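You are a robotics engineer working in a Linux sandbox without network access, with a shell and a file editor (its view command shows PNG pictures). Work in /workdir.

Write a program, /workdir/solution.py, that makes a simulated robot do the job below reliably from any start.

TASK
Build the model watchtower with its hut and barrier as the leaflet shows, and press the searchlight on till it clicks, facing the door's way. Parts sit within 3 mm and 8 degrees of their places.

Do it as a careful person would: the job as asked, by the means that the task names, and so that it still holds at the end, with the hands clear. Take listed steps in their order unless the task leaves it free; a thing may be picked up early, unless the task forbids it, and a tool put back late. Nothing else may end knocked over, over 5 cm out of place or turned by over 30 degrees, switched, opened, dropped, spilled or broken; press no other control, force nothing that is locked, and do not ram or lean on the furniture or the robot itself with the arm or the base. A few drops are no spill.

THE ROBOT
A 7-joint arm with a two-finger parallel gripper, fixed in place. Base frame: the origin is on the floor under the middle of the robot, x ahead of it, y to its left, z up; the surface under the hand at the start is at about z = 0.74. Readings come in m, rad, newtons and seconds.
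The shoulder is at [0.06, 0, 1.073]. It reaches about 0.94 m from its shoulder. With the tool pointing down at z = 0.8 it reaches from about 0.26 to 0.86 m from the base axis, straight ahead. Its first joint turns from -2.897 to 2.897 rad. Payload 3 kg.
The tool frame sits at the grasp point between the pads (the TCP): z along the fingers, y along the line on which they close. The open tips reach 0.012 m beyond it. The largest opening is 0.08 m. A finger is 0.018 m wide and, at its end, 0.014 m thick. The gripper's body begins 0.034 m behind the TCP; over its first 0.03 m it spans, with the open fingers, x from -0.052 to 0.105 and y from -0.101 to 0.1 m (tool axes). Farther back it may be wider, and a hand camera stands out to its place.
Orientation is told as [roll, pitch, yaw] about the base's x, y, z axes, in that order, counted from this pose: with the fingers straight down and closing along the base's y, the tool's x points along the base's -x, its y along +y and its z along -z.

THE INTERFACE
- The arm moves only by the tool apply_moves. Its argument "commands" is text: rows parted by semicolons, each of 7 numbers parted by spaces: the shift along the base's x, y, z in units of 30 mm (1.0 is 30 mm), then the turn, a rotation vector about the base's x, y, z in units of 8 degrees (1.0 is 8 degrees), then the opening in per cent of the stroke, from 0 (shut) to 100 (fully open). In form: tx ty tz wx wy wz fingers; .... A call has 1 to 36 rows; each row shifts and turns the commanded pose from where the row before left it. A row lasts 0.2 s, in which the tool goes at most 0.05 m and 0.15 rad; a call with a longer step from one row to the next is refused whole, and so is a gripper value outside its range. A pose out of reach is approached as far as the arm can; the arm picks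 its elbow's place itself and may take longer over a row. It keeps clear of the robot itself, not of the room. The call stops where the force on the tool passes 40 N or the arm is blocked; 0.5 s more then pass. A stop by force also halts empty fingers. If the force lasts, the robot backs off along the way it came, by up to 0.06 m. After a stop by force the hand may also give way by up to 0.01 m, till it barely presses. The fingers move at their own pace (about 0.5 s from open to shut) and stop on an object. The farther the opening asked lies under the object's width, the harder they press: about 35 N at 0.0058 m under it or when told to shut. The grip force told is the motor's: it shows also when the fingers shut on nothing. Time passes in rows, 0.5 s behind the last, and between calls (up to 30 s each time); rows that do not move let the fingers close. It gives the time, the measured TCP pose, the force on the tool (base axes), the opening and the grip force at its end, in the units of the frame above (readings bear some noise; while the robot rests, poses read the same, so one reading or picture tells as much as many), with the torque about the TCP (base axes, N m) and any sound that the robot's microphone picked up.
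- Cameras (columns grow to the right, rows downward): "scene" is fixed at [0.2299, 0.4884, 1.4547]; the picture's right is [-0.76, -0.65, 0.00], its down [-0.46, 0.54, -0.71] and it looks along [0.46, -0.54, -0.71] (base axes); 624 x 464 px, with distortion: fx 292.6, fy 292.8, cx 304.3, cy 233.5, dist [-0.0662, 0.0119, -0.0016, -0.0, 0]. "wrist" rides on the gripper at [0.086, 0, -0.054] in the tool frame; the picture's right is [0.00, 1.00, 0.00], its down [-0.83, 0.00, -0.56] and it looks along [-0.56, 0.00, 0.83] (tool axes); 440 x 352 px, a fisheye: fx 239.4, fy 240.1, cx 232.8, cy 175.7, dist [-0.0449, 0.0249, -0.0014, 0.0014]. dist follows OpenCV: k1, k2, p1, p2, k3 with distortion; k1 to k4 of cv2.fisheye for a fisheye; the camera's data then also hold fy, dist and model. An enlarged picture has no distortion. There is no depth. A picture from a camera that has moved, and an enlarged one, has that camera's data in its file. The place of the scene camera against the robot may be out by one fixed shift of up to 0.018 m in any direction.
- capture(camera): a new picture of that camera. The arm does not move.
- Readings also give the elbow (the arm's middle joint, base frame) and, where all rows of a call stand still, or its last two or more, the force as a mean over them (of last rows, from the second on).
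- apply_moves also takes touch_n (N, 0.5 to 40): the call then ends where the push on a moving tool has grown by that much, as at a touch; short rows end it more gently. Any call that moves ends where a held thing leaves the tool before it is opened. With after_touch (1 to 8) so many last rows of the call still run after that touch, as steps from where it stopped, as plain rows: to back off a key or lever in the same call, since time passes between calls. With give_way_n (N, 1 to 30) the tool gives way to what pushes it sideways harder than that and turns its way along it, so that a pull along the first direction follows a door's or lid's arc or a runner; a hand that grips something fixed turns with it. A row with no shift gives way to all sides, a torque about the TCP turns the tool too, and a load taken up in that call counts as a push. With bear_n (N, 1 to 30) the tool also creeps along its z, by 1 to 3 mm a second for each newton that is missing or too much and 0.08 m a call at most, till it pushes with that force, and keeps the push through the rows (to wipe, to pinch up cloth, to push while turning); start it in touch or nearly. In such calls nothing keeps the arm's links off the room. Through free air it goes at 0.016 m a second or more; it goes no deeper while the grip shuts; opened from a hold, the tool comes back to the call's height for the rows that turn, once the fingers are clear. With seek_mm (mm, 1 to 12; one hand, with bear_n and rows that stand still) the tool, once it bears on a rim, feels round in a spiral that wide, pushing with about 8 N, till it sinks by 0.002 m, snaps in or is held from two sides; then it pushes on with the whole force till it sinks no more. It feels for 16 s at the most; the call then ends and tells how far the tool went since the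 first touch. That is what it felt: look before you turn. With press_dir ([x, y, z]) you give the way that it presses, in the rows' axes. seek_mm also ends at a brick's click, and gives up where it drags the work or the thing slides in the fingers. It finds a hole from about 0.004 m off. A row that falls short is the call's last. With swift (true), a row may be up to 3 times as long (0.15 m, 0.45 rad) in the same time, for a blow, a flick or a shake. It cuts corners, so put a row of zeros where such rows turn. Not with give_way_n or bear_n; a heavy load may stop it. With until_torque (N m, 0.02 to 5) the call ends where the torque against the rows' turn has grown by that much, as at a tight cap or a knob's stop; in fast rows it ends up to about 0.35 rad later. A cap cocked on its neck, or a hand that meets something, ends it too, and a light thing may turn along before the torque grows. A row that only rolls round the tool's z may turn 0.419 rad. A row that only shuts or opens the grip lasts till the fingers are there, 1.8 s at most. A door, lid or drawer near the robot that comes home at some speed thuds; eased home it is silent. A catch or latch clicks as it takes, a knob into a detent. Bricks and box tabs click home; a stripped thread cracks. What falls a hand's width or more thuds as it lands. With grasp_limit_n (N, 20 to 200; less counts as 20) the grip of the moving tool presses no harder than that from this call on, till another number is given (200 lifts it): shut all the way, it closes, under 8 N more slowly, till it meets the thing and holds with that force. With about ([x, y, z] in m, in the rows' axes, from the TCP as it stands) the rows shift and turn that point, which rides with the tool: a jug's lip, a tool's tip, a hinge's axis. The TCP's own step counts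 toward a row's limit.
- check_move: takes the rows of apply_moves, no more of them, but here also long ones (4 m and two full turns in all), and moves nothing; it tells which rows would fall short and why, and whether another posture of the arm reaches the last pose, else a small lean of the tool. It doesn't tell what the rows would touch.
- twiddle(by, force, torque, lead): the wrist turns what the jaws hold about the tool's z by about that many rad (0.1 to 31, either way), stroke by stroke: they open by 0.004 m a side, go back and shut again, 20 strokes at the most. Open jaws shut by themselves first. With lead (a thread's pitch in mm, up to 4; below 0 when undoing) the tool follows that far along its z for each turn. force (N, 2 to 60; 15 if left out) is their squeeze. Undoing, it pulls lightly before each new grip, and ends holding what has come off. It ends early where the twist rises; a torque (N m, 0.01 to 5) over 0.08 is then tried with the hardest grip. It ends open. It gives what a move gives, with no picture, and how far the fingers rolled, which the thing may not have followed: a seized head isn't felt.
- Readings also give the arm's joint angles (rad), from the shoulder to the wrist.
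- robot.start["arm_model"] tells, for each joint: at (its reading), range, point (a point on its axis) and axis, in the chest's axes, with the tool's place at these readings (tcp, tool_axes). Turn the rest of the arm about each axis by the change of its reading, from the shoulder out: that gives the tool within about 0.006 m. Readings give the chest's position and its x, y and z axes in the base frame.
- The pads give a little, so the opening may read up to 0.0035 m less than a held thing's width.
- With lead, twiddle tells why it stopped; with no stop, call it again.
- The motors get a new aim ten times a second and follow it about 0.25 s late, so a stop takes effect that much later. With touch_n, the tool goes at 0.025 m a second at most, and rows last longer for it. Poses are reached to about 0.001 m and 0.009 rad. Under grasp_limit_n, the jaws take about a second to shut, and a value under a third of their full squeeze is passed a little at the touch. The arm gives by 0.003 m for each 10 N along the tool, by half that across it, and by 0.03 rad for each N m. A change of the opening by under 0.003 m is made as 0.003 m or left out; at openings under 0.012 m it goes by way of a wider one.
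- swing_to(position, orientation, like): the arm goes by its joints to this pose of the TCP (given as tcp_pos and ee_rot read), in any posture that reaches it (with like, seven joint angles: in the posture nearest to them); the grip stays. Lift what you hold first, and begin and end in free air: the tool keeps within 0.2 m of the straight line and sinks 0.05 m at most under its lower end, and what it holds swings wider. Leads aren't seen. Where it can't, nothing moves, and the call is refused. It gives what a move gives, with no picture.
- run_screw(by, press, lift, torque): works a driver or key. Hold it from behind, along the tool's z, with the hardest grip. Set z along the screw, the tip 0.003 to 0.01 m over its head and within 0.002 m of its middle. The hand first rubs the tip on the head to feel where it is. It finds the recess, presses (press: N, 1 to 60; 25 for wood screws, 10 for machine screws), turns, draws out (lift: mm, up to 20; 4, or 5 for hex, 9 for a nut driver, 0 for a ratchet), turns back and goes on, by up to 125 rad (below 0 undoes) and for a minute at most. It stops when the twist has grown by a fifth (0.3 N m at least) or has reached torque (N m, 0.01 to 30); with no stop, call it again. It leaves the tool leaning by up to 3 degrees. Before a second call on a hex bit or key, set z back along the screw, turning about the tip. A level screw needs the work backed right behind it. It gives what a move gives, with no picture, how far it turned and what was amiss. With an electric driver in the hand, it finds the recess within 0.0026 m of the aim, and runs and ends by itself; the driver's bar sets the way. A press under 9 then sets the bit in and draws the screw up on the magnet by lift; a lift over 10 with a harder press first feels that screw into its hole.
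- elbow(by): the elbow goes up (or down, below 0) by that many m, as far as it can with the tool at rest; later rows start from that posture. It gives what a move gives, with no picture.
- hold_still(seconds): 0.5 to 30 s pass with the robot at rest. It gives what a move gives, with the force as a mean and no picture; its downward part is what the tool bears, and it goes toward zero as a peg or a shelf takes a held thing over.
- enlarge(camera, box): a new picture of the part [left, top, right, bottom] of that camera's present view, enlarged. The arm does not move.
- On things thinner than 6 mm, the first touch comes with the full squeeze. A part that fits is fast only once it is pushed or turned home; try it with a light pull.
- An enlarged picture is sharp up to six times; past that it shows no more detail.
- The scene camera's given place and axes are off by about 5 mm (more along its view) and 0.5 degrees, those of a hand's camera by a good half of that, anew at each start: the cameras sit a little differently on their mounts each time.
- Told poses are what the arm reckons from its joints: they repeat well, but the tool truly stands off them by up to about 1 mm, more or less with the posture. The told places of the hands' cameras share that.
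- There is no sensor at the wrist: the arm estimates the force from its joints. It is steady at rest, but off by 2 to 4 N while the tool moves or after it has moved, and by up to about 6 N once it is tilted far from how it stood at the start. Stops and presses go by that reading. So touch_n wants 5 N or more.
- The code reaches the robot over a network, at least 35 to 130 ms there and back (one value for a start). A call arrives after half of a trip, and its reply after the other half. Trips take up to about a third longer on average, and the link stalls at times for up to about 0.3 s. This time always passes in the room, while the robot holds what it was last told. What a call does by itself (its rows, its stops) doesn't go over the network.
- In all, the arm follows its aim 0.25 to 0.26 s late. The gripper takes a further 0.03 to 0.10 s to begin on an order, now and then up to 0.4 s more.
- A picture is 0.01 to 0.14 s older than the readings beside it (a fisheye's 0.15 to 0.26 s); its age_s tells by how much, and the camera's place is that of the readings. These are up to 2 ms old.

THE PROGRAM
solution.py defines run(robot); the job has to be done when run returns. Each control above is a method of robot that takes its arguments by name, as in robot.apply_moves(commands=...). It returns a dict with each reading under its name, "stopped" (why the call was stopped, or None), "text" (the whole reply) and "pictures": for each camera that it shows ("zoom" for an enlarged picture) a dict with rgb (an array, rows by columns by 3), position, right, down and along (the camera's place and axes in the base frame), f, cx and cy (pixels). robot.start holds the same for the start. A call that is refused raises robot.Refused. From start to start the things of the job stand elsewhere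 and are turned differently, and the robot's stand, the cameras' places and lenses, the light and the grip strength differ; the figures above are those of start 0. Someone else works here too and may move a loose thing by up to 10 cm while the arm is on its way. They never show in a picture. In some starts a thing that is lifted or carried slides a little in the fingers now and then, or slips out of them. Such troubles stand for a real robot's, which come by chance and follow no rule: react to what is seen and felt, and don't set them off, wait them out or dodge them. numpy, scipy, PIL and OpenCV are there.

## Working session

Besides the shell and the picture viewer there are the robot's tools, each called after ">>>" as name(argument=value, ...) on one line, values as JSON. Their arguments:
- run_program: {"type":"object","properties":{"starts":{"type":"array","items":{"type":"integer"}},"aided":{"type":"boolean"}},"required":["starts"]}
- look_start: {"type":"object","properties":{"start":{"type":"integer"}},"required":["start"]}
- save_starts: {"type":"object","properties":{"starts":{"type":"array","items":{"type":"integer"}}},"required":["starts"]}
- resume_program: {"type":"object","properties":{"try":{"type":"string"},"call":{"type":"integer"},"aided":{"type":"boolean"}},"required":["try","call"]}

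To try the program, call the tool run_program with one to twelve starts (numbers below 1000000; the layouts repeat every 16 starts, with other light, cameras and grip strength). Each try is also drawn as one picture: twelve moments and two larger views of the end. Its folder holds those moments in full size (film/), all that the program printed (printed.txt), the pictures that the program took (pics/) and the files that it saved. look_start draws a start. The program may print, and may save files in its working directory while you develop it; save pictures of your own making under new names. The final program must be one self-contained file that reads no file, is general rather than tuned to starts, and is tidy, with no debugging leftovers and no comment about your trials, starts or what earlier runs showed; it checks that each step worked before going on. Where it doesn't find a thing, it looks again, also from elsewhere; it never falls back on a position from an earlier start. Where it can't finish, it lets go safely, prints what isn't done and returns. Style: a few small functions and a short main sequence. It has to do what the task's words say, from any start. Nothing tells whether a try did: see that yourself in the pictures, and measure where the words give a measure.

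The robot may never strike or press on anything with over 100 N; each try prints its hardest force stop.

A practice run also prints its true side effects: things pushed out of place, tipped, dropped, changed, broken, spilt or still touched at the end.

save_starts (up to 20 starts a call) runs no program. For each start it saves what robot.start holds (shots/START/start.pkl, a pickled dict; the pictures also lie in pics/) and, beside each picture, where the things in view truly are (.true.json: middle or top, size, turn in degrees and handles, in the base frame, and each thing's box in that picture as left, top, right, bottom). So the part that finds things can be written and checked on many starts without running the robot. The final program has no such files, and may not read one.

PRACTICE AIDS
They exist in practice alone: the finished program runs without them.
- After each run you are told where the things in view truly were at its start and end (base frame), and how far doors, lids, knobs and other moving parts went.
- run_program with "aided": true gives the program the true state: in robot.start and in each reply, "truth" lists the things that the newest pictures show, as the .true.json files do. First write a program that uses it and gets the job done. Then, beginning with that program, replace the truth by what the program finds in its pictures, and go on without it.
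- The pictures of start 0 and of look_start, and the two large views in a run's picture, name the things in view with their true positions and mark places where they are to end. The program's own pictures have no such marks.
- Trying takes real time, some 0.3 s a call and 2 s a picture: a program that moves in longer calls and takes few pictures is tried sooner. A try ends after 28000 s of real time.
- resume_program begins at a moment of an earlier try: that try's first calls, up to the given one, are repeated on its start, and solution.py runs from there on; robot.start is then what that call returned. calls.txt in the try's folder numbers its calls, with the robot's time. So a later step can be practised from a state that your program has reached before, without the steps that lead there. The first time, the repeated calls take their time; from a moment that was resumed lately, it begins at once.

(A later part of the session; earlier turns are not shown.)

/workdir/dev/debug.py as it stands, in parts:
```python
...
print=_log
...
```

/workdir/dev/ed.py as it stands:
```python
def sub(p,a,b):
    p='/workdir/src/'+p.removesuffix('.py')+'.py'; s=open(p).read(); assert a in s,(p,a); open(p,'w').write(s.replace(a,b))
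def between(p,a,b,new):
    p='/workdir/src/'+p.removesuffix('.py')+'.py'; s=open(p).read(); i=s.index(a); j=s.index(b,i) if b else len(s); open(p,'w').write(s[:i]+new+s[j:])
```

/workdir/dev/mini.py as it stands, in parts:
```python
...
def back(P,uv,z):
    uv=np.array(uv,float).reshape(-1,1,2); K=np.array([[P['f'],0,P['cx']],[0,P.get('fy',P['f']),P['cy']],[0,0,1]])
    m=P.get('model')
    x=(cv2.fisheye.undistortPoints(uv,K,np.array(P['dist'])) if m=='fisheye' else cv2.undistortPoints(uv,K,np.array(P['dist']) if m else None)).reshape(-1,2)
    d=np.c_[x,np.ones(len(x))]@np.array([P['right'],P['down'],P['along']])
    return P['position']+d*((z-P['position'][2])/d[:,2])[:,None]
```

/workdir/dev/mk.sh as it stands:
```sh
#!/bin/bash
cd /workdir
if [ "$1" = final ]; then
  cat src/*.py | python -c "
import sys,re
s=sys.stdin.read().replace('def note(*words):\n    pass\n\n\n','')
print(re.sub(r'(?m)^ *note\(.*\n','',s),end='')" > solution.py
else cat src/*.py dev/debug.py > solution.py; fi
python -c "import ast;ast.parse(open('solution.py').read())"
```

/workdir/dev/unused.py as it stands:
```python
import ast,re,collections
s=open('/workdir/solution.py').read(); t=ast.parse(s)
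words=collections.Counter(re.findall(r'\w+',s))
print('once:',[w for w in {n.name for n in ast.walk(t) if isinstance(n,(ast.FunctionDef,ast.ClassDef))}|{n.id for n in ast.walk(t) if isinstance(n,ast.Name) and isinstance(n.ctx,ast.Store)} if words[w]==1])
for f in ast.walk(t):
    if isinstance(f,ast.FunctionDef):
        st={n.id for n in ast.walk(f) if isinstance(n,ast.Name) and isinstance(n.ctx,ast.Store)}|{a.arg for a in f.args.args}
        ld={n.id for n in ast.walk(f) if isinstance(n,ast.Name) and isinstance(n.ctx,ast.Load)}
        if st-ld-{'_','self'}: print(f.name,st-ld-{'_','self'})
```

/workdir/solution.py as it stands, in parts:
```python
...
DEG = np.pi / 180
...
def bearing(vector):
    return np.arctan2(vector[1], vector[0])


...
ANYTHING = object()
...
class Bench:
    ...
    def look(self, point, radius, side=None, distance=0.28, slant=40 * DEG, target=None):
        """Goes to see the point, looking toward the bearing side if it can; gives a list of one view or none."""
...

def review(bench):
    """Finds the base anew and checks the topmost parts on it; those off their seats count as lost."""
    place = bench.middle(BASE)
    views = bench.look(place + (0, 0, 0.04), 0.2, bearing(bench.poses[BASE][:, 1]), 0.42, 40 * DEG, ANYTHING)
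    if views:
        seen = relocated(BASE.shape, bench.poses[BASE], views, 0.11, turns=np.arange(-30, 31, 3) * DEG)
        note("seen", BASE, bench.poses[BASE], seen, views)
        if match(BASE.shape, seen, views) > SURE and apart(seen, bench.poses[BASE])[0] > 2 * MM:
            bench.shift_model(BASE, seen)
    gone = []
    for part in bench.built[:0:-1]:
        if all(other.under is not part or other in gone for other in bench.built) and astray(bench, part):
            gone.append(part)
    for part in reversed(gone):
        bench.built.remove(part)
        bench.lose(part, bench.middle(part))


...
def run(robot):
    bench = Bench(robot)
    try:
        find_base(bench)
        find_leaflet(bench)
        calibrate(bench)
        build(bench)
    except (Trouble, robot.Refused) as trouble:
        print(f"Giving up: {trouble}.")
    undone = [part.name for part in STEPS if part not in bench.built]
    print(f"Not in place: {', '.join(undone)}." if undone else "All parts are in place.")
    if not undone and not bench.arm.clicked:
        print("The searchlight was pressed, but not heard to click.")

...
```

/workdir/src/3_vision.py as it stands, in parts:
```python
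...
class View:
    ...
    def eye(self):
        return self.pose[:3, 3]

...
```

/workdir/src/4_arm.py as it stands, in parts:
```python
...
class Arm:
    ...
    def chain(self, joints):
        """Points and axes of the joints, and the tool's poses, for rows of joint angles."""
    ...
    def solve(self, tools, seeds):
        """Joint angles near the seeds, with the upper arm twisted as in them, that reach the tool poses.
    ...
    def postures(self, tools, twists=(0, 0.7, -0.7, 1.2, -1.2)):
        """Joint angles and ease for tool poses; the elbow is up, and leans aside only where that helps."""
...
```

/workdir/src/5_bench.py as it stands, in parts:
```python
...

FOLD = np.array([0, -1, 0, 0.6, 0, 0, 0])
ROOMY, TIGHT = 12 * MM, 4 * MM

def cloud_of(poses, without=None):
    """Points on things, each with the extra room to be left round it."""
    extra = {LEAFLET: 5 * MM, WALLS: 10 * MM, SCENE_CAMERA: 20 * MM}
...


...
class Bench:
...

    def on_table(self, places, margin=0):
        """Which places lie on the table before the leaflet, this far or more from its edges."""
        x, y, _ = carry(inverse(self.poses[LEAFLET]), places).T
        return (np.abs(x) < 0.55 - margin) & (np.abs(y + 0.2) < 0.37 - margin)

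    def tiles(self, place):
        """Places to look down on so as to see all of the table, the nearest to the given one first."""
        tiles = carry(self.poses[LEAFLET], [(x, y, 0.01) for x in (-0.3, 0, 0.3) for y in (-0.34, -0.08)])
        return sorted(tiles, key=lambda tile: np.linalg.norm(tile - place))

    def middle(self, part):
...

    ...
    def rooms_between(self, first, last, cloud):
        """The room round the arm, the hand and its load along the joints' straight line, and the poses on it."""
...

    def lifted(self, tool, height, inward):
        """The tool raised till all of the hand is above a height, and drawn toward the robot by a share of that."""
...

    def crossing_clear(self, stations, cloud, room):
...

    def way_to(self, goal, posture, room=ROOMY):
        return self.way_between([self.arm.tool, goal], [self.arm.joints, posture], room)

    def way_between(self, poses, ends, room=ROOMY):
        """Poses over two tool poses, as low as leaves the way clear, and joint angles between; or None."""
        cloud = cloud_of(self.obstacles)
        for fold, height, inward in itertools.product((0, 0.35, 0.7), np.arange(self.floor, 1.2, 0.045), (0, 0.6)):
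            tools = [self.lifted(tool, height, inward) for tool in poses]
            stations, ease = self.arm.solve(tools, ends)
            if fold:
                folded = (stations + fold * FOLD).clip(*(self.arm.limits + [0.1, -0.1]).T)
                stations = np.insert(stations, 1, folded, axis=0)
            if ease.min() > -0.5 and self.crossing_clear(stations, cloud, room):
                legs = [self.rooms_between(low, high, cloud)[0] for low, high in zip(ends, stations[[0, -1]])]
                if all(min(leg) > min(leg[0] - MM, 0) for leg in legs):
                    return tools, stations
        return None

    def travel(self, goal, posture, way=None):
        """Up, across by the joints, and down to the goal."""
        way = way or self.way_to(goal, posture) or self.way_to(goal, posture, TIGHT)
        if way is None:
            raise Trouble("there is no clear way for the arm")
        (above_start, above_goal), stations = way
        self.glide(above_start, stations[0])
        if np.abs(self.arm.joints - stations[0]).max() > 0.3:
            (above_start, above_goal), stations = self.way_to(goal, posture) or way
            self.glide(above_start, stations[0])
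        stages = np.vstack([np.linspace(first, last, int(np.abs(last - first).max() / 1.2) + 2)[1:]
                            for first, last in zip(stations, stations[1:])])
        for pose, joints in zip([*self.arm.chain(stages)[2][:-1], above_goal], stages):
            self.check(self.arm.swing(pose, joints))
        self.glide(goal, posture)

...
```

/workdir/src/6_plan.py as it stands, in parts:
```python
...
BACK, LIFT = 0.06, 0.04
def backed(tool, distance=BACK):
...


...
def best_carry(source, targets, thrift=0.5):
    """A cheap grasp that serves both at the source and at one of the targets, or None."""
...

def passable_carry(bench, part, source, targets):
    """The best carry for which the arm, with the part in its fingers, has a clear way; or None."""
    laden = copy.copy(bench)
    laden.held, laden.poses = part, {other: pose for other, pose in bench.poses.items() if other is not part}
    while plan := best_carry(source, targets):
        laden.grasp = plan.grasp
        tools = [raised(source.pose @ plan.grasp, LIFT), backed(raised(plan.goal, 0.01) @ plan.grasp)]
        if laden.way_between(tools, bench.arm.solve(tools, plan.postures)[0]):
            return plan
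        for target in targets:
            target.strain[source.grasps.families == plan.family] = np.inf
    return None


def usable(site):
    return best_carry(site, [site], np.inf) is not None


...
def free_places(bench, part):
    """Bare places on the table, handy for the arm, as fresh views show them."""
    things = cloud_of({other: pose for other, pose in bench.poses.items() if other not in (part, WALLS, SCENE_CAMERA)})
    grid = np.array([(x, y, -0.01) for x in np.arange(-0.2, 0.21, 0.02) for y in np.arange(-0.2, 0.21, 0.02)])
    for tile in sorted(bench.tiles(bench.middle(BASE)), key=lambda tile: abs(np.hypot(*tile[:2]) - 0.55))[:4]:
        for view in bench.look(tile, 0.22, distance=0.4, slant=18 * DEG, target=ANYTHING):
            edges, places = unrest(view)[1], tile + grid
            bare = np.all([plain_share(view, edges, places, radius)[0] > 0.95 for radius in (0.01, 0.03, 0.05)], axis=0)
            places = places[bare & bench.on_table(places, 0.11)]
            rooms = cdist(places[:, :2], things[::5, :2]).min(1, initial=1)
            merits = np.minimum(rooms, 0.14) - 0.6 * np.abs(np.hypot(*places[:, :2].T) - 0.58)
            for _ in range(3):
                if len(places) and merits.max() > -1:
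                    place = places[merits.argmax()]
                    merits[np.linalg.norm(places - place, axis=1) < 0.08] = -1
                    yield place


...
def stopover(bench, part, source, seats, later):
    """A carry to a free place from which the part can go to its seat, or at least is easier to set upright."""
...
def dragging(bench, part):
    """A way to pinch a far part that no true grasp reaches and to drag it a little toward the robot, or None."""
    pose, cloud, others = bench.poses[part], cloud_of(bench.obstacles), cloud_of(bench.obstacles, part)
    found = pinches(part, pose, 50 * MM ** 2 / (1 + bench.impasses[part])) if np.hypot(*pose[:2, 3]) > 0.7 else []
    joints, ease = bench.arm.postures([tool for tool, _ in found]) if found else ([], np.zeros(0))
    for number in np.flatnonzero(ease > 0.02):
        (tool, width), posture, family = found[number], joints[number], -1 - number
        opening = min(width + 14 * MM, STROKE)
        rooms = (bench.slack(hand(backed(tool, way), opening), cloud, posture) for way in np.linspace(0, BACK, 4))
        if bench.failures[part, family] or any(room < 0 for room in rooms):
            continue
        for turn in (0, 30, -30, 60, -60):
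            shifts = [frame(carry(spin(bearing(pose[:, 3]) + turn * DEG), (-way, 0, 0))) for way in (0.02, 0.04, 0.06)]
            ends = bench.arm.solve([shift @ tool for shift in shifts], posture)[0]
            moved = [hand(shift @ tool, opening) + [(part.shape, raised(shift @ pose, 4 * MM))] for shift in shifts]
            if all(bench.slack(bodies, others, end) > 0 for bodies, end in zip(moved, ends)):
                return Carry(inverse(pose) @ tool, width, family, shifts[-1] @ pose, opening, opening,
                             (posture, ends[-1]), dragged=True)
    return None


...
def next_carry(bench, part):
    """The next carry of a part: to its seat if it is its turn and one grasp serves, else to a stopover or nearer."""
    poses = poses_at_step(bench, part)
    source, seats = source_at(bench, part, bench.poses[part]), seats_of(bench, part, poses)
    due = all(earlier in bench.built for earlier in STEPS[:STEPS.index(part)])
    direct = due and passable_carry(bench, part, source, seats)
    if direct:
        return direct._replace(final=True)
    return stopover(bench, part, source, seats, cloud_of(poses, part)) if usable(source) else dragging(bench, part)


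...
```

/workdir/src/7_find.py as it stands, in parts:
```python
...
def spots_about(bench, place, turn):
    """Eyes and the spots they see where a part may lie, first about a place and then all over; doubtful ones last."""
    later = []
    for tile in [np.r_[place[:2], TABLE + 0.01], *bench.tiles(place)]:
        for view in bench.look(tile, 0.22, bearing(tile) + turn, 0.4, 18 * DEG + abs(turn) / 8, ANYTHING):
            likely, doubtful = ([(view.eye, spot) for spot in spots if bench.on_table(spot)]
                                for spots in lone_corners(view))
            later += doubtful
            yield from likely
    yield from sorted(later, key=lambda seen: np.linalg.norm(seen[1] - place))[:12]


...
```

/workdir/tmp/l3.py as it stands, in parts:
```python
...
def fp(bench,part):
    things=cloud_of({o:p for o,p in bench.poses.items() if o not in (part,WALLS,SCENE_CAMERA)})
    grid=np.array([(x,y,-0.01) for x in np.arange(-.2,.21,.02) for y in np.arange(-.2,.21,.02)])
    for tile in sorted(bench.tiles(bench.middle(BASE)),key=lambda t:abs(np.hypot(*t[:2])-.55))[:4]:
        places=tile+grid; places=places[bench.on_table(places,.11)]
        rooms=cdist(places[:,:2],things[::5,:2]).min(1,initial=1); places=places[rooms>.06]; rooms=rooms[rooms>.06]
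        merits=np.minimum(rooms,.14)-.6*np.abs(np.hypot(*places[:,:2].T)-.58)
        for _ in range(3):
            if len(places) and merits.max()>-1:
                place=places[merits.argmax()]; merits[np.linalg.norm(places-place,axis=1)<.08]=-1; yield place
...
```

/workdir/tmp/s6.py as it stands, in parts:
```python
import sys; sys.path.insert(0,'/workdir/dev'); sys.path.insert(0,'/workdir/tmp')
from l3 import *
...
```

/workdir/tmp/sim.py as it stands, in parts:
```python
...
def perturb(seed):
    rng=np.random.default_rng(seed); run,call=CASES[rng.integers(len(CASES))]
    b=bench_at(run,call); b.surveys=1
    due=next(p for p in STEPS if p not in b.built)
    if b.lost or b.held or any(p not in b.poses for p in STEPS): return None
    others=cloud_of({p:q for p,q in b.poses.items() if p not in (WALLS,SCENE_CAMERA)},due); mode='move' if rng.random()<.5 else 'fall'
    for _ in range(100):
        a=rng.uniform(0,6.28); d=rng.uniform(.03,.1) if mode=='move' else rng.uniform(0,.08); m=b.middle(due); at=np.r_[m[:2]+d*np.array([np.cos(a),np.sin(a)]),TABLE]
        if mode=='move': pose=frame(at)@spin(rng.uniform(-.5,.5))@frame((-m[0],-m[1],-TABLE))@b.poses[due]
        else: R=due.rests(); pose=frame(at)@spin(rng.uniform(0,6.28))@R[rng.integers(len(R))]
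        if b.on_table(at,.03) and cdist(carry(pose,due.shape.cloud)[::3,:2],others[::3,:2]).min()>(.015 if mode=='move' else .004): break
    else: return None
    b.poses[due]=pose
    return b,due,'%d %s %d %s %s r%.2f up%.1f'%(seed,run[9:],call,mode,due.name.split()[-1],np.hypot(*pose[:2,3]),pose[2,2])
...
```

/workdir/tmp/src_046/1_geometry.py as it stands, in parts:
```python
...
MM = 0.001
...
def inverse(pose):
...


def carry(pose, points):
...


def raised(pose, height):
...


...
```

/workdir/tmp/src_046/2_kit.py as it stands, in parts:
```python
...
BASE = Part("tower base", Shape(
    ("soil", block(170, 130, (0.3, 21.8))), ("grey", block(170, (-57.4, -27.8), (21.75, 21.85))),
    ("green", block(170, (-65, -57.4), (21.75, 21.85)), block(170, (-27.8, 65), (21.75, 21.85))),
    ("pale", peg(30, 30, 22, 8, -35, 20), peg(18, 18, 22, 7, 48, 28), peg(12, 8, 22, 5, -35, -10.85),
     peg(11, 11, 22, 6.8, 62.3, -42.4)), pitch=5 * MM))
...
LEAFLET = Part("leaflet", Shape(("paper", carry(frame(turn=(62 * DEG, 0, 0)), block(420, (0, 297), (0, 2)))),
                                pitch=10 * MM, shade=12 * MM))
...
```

```bash
cd /workdir; cp -r src tmp/src_057; grep -n "on_table" src/*.py; cat > tmp/e.py <<'E'
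import sys; sys.path.insert(0,'/workdir/dev')
from ed import *
sub('5_bench','''FOLD = np.array([0, -1, 0, 0.6, 0, 0, 0])
''','''FOLD, ASIDE = np.array([0, -1, 0, 0.6, 0, 0, 0]), np.eye(7)[0]
DETOURS = [*np.outer((0, 0.35, 0.7), FOLD), *np.outer((0.35, -0.35, 0.7, -0.7), ASIDE)]
''')
between('5_bench','    def on_table(','    def tiles(','''    def inland(self, places):
        """How far places lie within the edges of the table, on which the leaflet stands at the back."""
        x, y, _ = carry(inverse(self.poses[LEAFLET]), places).T
        return np.minimum(0.55 - np.abs(x), 0.37 - np.abs(y + 0.2))

''')
sub('5_bench','''    def way_to(self''','''    def strays(self, stations, poses):
        """Whether the way through the stations takes the tool nearer to the table's edge than its two ends need."""
        line = np.vstack([np.linspace(first, last, 12) for first, last in zip(stations, stations[1:])])
        places = np.vstack([poses, self.arm.chain(line)[2]])[:, :3, 3]
        return LEAFLET not in self.poses or self.inland(places).min() < min(0.12, *self.inland(places[:2])) - 0.02

    def way_to(self''')
between('5_bench','    def way_between(','    def travel(','''    def way_between(self, poses, ends, room=ROOMY):
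        """Poses over two tool poses, as low as leaves the way clear, and joint angles between; or None.

        A swing aside, and a roomy way for a load, keep over the table.
        """
        cloud = cloud_of(self.obstacles)
        for detour, height, inward in itertools.product(DETOURS, np.arange(self.floor, 1.2, 0.045), (0, 0.6)):
            tools = [self.lifted(tool, height, inward) for tool in poses]
            stations, ease = self.arm.solve(tools, ends)
            if detour.any():
                stations = np.insert(stations, 1, (stations + detour).clip(*(self.arm.limits + [0.1, -0.1]).T), axis=0)
            if ease.min() < -0.5 or (detour[0] or self.held and room == ROOMY) and self.strays(stations, poses):
                continue
            if self.crossing_clear(stations, cloud, room):
                legs = [self.rooms_between(low, high, cloud)[0] for low, high in zip(ends, stations[[0, -1]])]
                if all(min(leg) > min(leg[0] - MM, 0) for leg in legs):
                    return tools, stations
        return None

''')
sub('7_find','if bench.on_table(spot)]','if bench.inland(spot) > 0]')
sub('6_plan','places = places[bare & bench.on_table(places, 0.11)]','places = places[bare & (bench.inland(places) > 0.11)]')
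sub('6_plan','''    for tile in sorted(bench.tiles(bench.middle(BASE)), key=lambda tile: abs(np.hypot(*tile[:2]) - 0.55))[:4]:
''','''    here = bench.middle(part)
    tiles = sorted(bench.tiles(here), key=lambda tile: 3 * abs(np.hypot(*tile[:2]) - 0.55) + math.dist(tile, here))
    for tile in tiles[:4]:
'''.replace('math.dist(tile, here)','np.linalg.norm(tile - here)').replace('    tiles = sorted(bench.tiles(here), key=','    tiles = sorted(bench.tiles(here),\n                   key='))
between('6_plan','def passable_carry(','def usable(','''def approachable(bench, tool, posture):
    """Whether the empty hand has a clear way to stand back from a tool pose."""
    return bench.way_to(backed(tool), bench.arm.solve([backed(tool)], posture)[0][0], TIGHT) is not None


def passable_carry(bench, part, source, targets):
    """The best carry for which the arm has a clear way, both to the part and with it; or None."""
    laden, room = copy.copy(bench), TIGHT if bench.impasses[part] else ROOMY
    laden.held, laden.poses = part, {other: pose for other, pose in bench.poses.items() if other is not part}
    while plan := best_carry(source, targets):
        laden.grasp, family = plan.grasp, source.grasps.families == plan.family
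        tools = [raised(source.pose @ plan.grasp, LIFT), backed(raised(plan.goal, 0.01) @ plan.grasp)]
        if not approachable(bench, source.pose @ plan.grasp, plan.postures[0]):
            source.strain[family] = np.inf
        elif laden.way_between(tools, bench.arm.solve(tools, plan.postures)[0], room):
            return plan
        for target in targets:
            target.strain[family] = np.inf
    return None


''')
sub('6_plan','''        if bench.failures[part, family] or any(room < 0 for room in rooms):
''','''        if bench.failures[part, family] or any(room < 0 for room in rooms) or not approachable(bench, tool, posture):
''')
sub('6_plan','''    return stopover(bench, part, source, seats, cloud_of(poses, part)) if usable(source) else dragging(bench, part)
''','''    return usable(source) and stopover(bench, part, source, seats, cloud_of(poses, part)) or dragging(bench, part)
''')
E
python tmp/e.py
python - <<'E'
import re
p='/workdir/tmp/l3.py'; s=open(p).read()
s=s.replace("places[bench.on_table(places,.11)]","places[bench.inland(places)>.11]").replace("key=lambda t:abs(np.hypot(*t[:2])-.55))[:4]","key=lambda t:3*abs(np.hypot(*t[:2])-.55)+np.linalg.norm(t-bench.middle(part)))[:4]")
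open(p,'w').write(s)
p='/workdir/tmp/sim.py'; s=open(p).read(); s=s.replace("b.on_table(at,.03)","b.inland(at)>.03"); open(p,'w').write(s)
E
time OMP_NUM_THREADS=1 python tmp/s6.py
```

```text
src/5_bench.py:48:    def on_table(self, places, margin=0):
src/6_plan.py:163:            places = places[bare & bench.on_table(places, 0.11)]
src/7_find.py:153:            likely, doubtful = ([(view.eye, spot) for spot in spots if bench.on_table(spot)]
[0.65 0.55 0.74] [0.83 0.32 0.74] -90.82109902115415 [0.4  0.49 1.29]
[0.39 0.25 1.13] [ 0.34  0.23 -0.91]
[0.45 0.31 1.12] [ 0.7  -0.16 -0.69]
[0.45 0.31 1.12] [ 0.7  -0.16 -0.69]
[0.45 0.31 1.12] [ 0.7  -0.16 -0.69]
[0.39 0.25 1.13] [ 0.35  0.22 -0.91]
look [0.39 0.25 1.13] [ 0.64 -0.05  0.    2.12  0.01  1.25  0.06]
door stair STOP g[ 0. -4. 15.] z[-0.2  0.  -1. ] x[-1.   0.   0.2] goal[0.39 0.49] up1.0 j1 0.8/1.0 j3 0.0/0.0 91
  backed [ 0.76  1.07  0.    1.11 -0.05  0.8  -2.91] [0.56] way True True slack 0.05
door stair STOP g[ 0. -4. 15.] z[-0.2  0.  -1. ] x[ 1.  -0.  -0.2] goal[0.39 0.49] up1.0 j1 0.8/1.0 j3 0.0/0.0 125
  backed [ 0.76  1.07  0.    1.1  -0.05  0.8   0.23] [0.55] way True True slack 0.05
door stair STOP g[ 0. -4. 15.] z[-0.2  0.  -1. ] x[-1.   0.   0.2] goal[0.39 0.49] up1.0 j1 0.8/1.0 j3 0.0/0.0 91
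  backed [ 0.76  1.07  0.    1.11 -0.05  0.8  -2.91] [0.56] way True True slack 0.05
door stair STOP g[ 0. -4. 15.] z[-0.2  0.  -1. ] x[ 1.  -0.  -0.2] goal[0.39 0.49] up1.0 j1 0.8/1.0 j3 0.0/0.0 125
  backed [ 0.76  1.07  0.    1.1  -0.05  0.8   0.23] [0.55] way True True slack 0.05
door stair STOP g[-1.5  0.  21. ] z[-0.2  0.  -1. ] x[-1.   0.   0.2] goal[0.39 0.49] up1.0 j1 0.8/1.0 j3 0.0/0.0 163
  backed [ 0.76  1.06  0.    1.11 -0.05  0.8  -2.92] [0.56] way True True slack 0.05
door stair STOP g[-1.5  4.  27. ] z[-0.2  0.  -1. ] x[-1.   0.   0.2] goal[0.39 0.49] up1.0 j1 0.8/1.0 j3 0.0/0.0 235
  backed [ 0.75  1.04  0.    1.12 -0.04  0.81 -2.92] [0.57] way True True slack 0.05
real	2m8.801s
user	2m5.055s
sys	0m0.889s
```

```bash
cd /workdir; cat > tmp/e.py <<'E'
import sys; sys.path.insert(0,'/workdir/dev')
from ed import *
sub('7_find','''def review(bench):
    """Finds the base anew and checks the topmost parts on it; those off their seats count as lost."""
    place = bench.middle(BASE)
    views = bench.look(place + (0, 0, 0.04), 0.2, bearing(bench.poses[BASE][:, 1]), 0.42, 40 * DEG, ANYTHING)
''','''def stand_back(bench):
    """Takes the hand high up and away from the model; gives a list of one view of all of it, or none."""
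    place = bench.middle(BASE) + (0, 0, 0.04)
    return bench.look(place, 0.2, bearing(bench.poses[BASE][:, 1]), 0.42, 40 * DEG, ANYTHING)


def review(bench):
    """Finds the base anew and checks the topmost parts on it; those off their seats count as lost."""
    views = stand_back(bench)
''')
sub('8_build','''        print(f"Giving up: {trouble}.")
''','''        print(f"Giving up: {trouble}.")
    if BASE in bench.poses:
        with contextlib.suppress(Trouble, robot.Refused):
            stand_back(bench)
''')
E
python tmp/e.py; dev/mk.sh final; awk 'length>120' solution.py; python dev/unused.py; (OMP_NUM_THREADS=1 timeout 560 python tmp/w1.py 0 > tmp/w2_0.txt 2>&1 & OMP_NUM_THREADS=1 timeout 560 python tmp/w1.py 1 > tmp/w2_1.txt 2>&1; wait); cat tmp/w1_0.txt tmp/w1_1.txt > tmp/o1; cat tmp/w2_0.txt tmp/w2_1.txt > tmp/o2; diff tmp/o1 tmp/o2
```

```text
once: ['run']
2c2
< 230 314 or stair STOP  [0.56 0.64] [ 0.5  -0.08] st2 z0.83 margin 0.11 (ends 0.26 0.11) len 0.82 dq 1.4/3.1
---
> 230 314 or stair STOP  [0.56 0.64] [0.37 0.35] st2 z0.88 margin 0.11 (ends 0.26 0.11) len 0.34 dq 1.3/2.5
6c6
< 237 362 rchlight STOP  [0.59 0.48] [0.48 0.32] st2 z0.90 margin 0.29 (ends 0.31 0.29) len 0.26 dq 1.7/4.1
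---
> 237 362 rchlight STOP  [0.59 0.48] [0.47 0.33] st2 z0.90 margin 0.30 (ends 0.31 0.30) len 0.26 dq 1.7/4.1
10c10
< 239 429 rchlight STOP  [0.67 0.02] [0.45 0.36] st2 z1.06 margin 0.15 (ends 0.24 0.15) len 0.60 dq 2.6/3.4
---
> 239 429 rchlight STOP  [0.67 0.02] [ 0.57 -0.12] st2 z0.93 margin 0.13 (ends 0.25 0.13) len 0.35 dq 1.9/0.8
12c12
< 241 328 rchlight STOP  [ 0.43 -0.64] [0.59 0.02] st2 z1.07 margin 0.16 (ends 0.18 0.16) len 0.70 dq 1.1/1.8
---
> 241 328 rchlight STOP  [ 0.43 -0.64] [ 0.34 -0.47] st2 z0.89 margin 0.13 (ends 0.18 0.20) len 0.19 dq 1.2/2.1
14c14
< 243 200 ted roof TIP g [ 0.78 -0.15] [0.45 0.36] st2 z0.94 margin 0.16 (ends 0.21 0.16) len 0.69 dq 1.3/2.7
---
> 243 200 ted roof TIP g [ 0.78 -0.15] [ 0.42 -0.28] st2 z0.90 margin 0.16 (ends 0.21 0.16) len 0.36 dq 1.2/2.9
17c17
< 243 473 rchlight STOP  [ 0.58 -0.13] [0.48 0.33] st2 z0.99 margin 0.17 (ends 0.20 0.17) len 0.43 dq 1.4/2.2
---
> 243 473 rchlight STOP  [ 0.58 -0.13] [ 0.56 -0.15] st2 z0.90 margin 0.19 (ends 0.30 0.24) len 0.17 dq 1.6/2.5
19c19
< 245 379 rchlight STOP  [0.65 0.06] [ 0.54 -0.2 ] st2 z0.89 margin 0.24 (ends 0.34 0.24) len 0.26 dq 0.5/2.7
---
> 245 379 rchlight STOP  [0.65 0.06] [ 0.58 -0.04] st2 z0.92 margin 0.26 (ends 0.34 0.26) len 0.28 dq 2.2/2.7
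21c21
< 236 194 or stair STOP  [0.65 0.15] [ 0.51 -0.29] st2 z0.84 margin 0.12 (ends 0.35 0.12) len 0.47 dq 0.8/1.0
---
> 236 194 or stair STOP  [0.65 0.15] [0.59 0.05] st2 z0.84 margin 0.33 (ends 0.35 0.33) len 0.11 dq 0.3/0.9
26c26
< 238 343 rchlight STOP  [0.43 0.18] [0.5  0.29] st2 z0.91 margin 0.10 (ends 0.10 0.24) len 0.25 dq 1.7/3.6
---
> 238 343 rchlight STOP  [0.43 0.18] [0.5  0.29] st2 z1.01 margin 0.14 (ends 0.14 0.27) len 0.25 dq 1.5/4.0
30c30
< 240 372 rchlight STOP  [0.41 0.05] [0.42 0.4 ] st2 z0.89 margin 0.13 (ends 0.16 0.13) len 0.45 dq 1.2/2.2
---
> 240 372 rchlight STOP  [0.41 0.05] [ 0.58 -0.08] st2 z0.89 margin 0.16 (ends 0.16 0.19) len 0.23 dq 1.5/2.4
39,40c39,40
< 246 105 ut cabin STOP  [0.65 0.63] [0.58 0.15] st2 z0.85 margin 0.26 (ends 0.35 0.26) len 0.58 dq 2.2/2.0
< 246 261 or stair STOP  [0.69 0.54] [ 0.5 -0. ] st2 z0.84 margin 0.11 (ends 0.32 0.11) len 0.63 dq 1.6/2.7
---
> 246 105 ut cabin STOP  [0.65 0.63] [0.37 0.45] st2 z0.85 margin 0.09 (ends 0.37 0.09) len 0.35 dq 2.2/2.0
> 246 261 or stair STOP  [0.69 0.54] [0.38 0.45] st2 z0.88 margin 0.10 (ends 0.32 0.10) len 0.34 dq 1.5/0.9
```

```bash
cd /workdir; cat > tmp/e.py <<'E'
import sys; sys.path.insert(0,'/workdir/dev')
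from ed import *
sub('5_bench','min(0.12, *self.inland(places[:2])) - 0.02','min(0.11, *self.inland(places[:2])) - 0.02')
E
python tmp/e.py; dev/mk.sh
```

```text
(no output)
```

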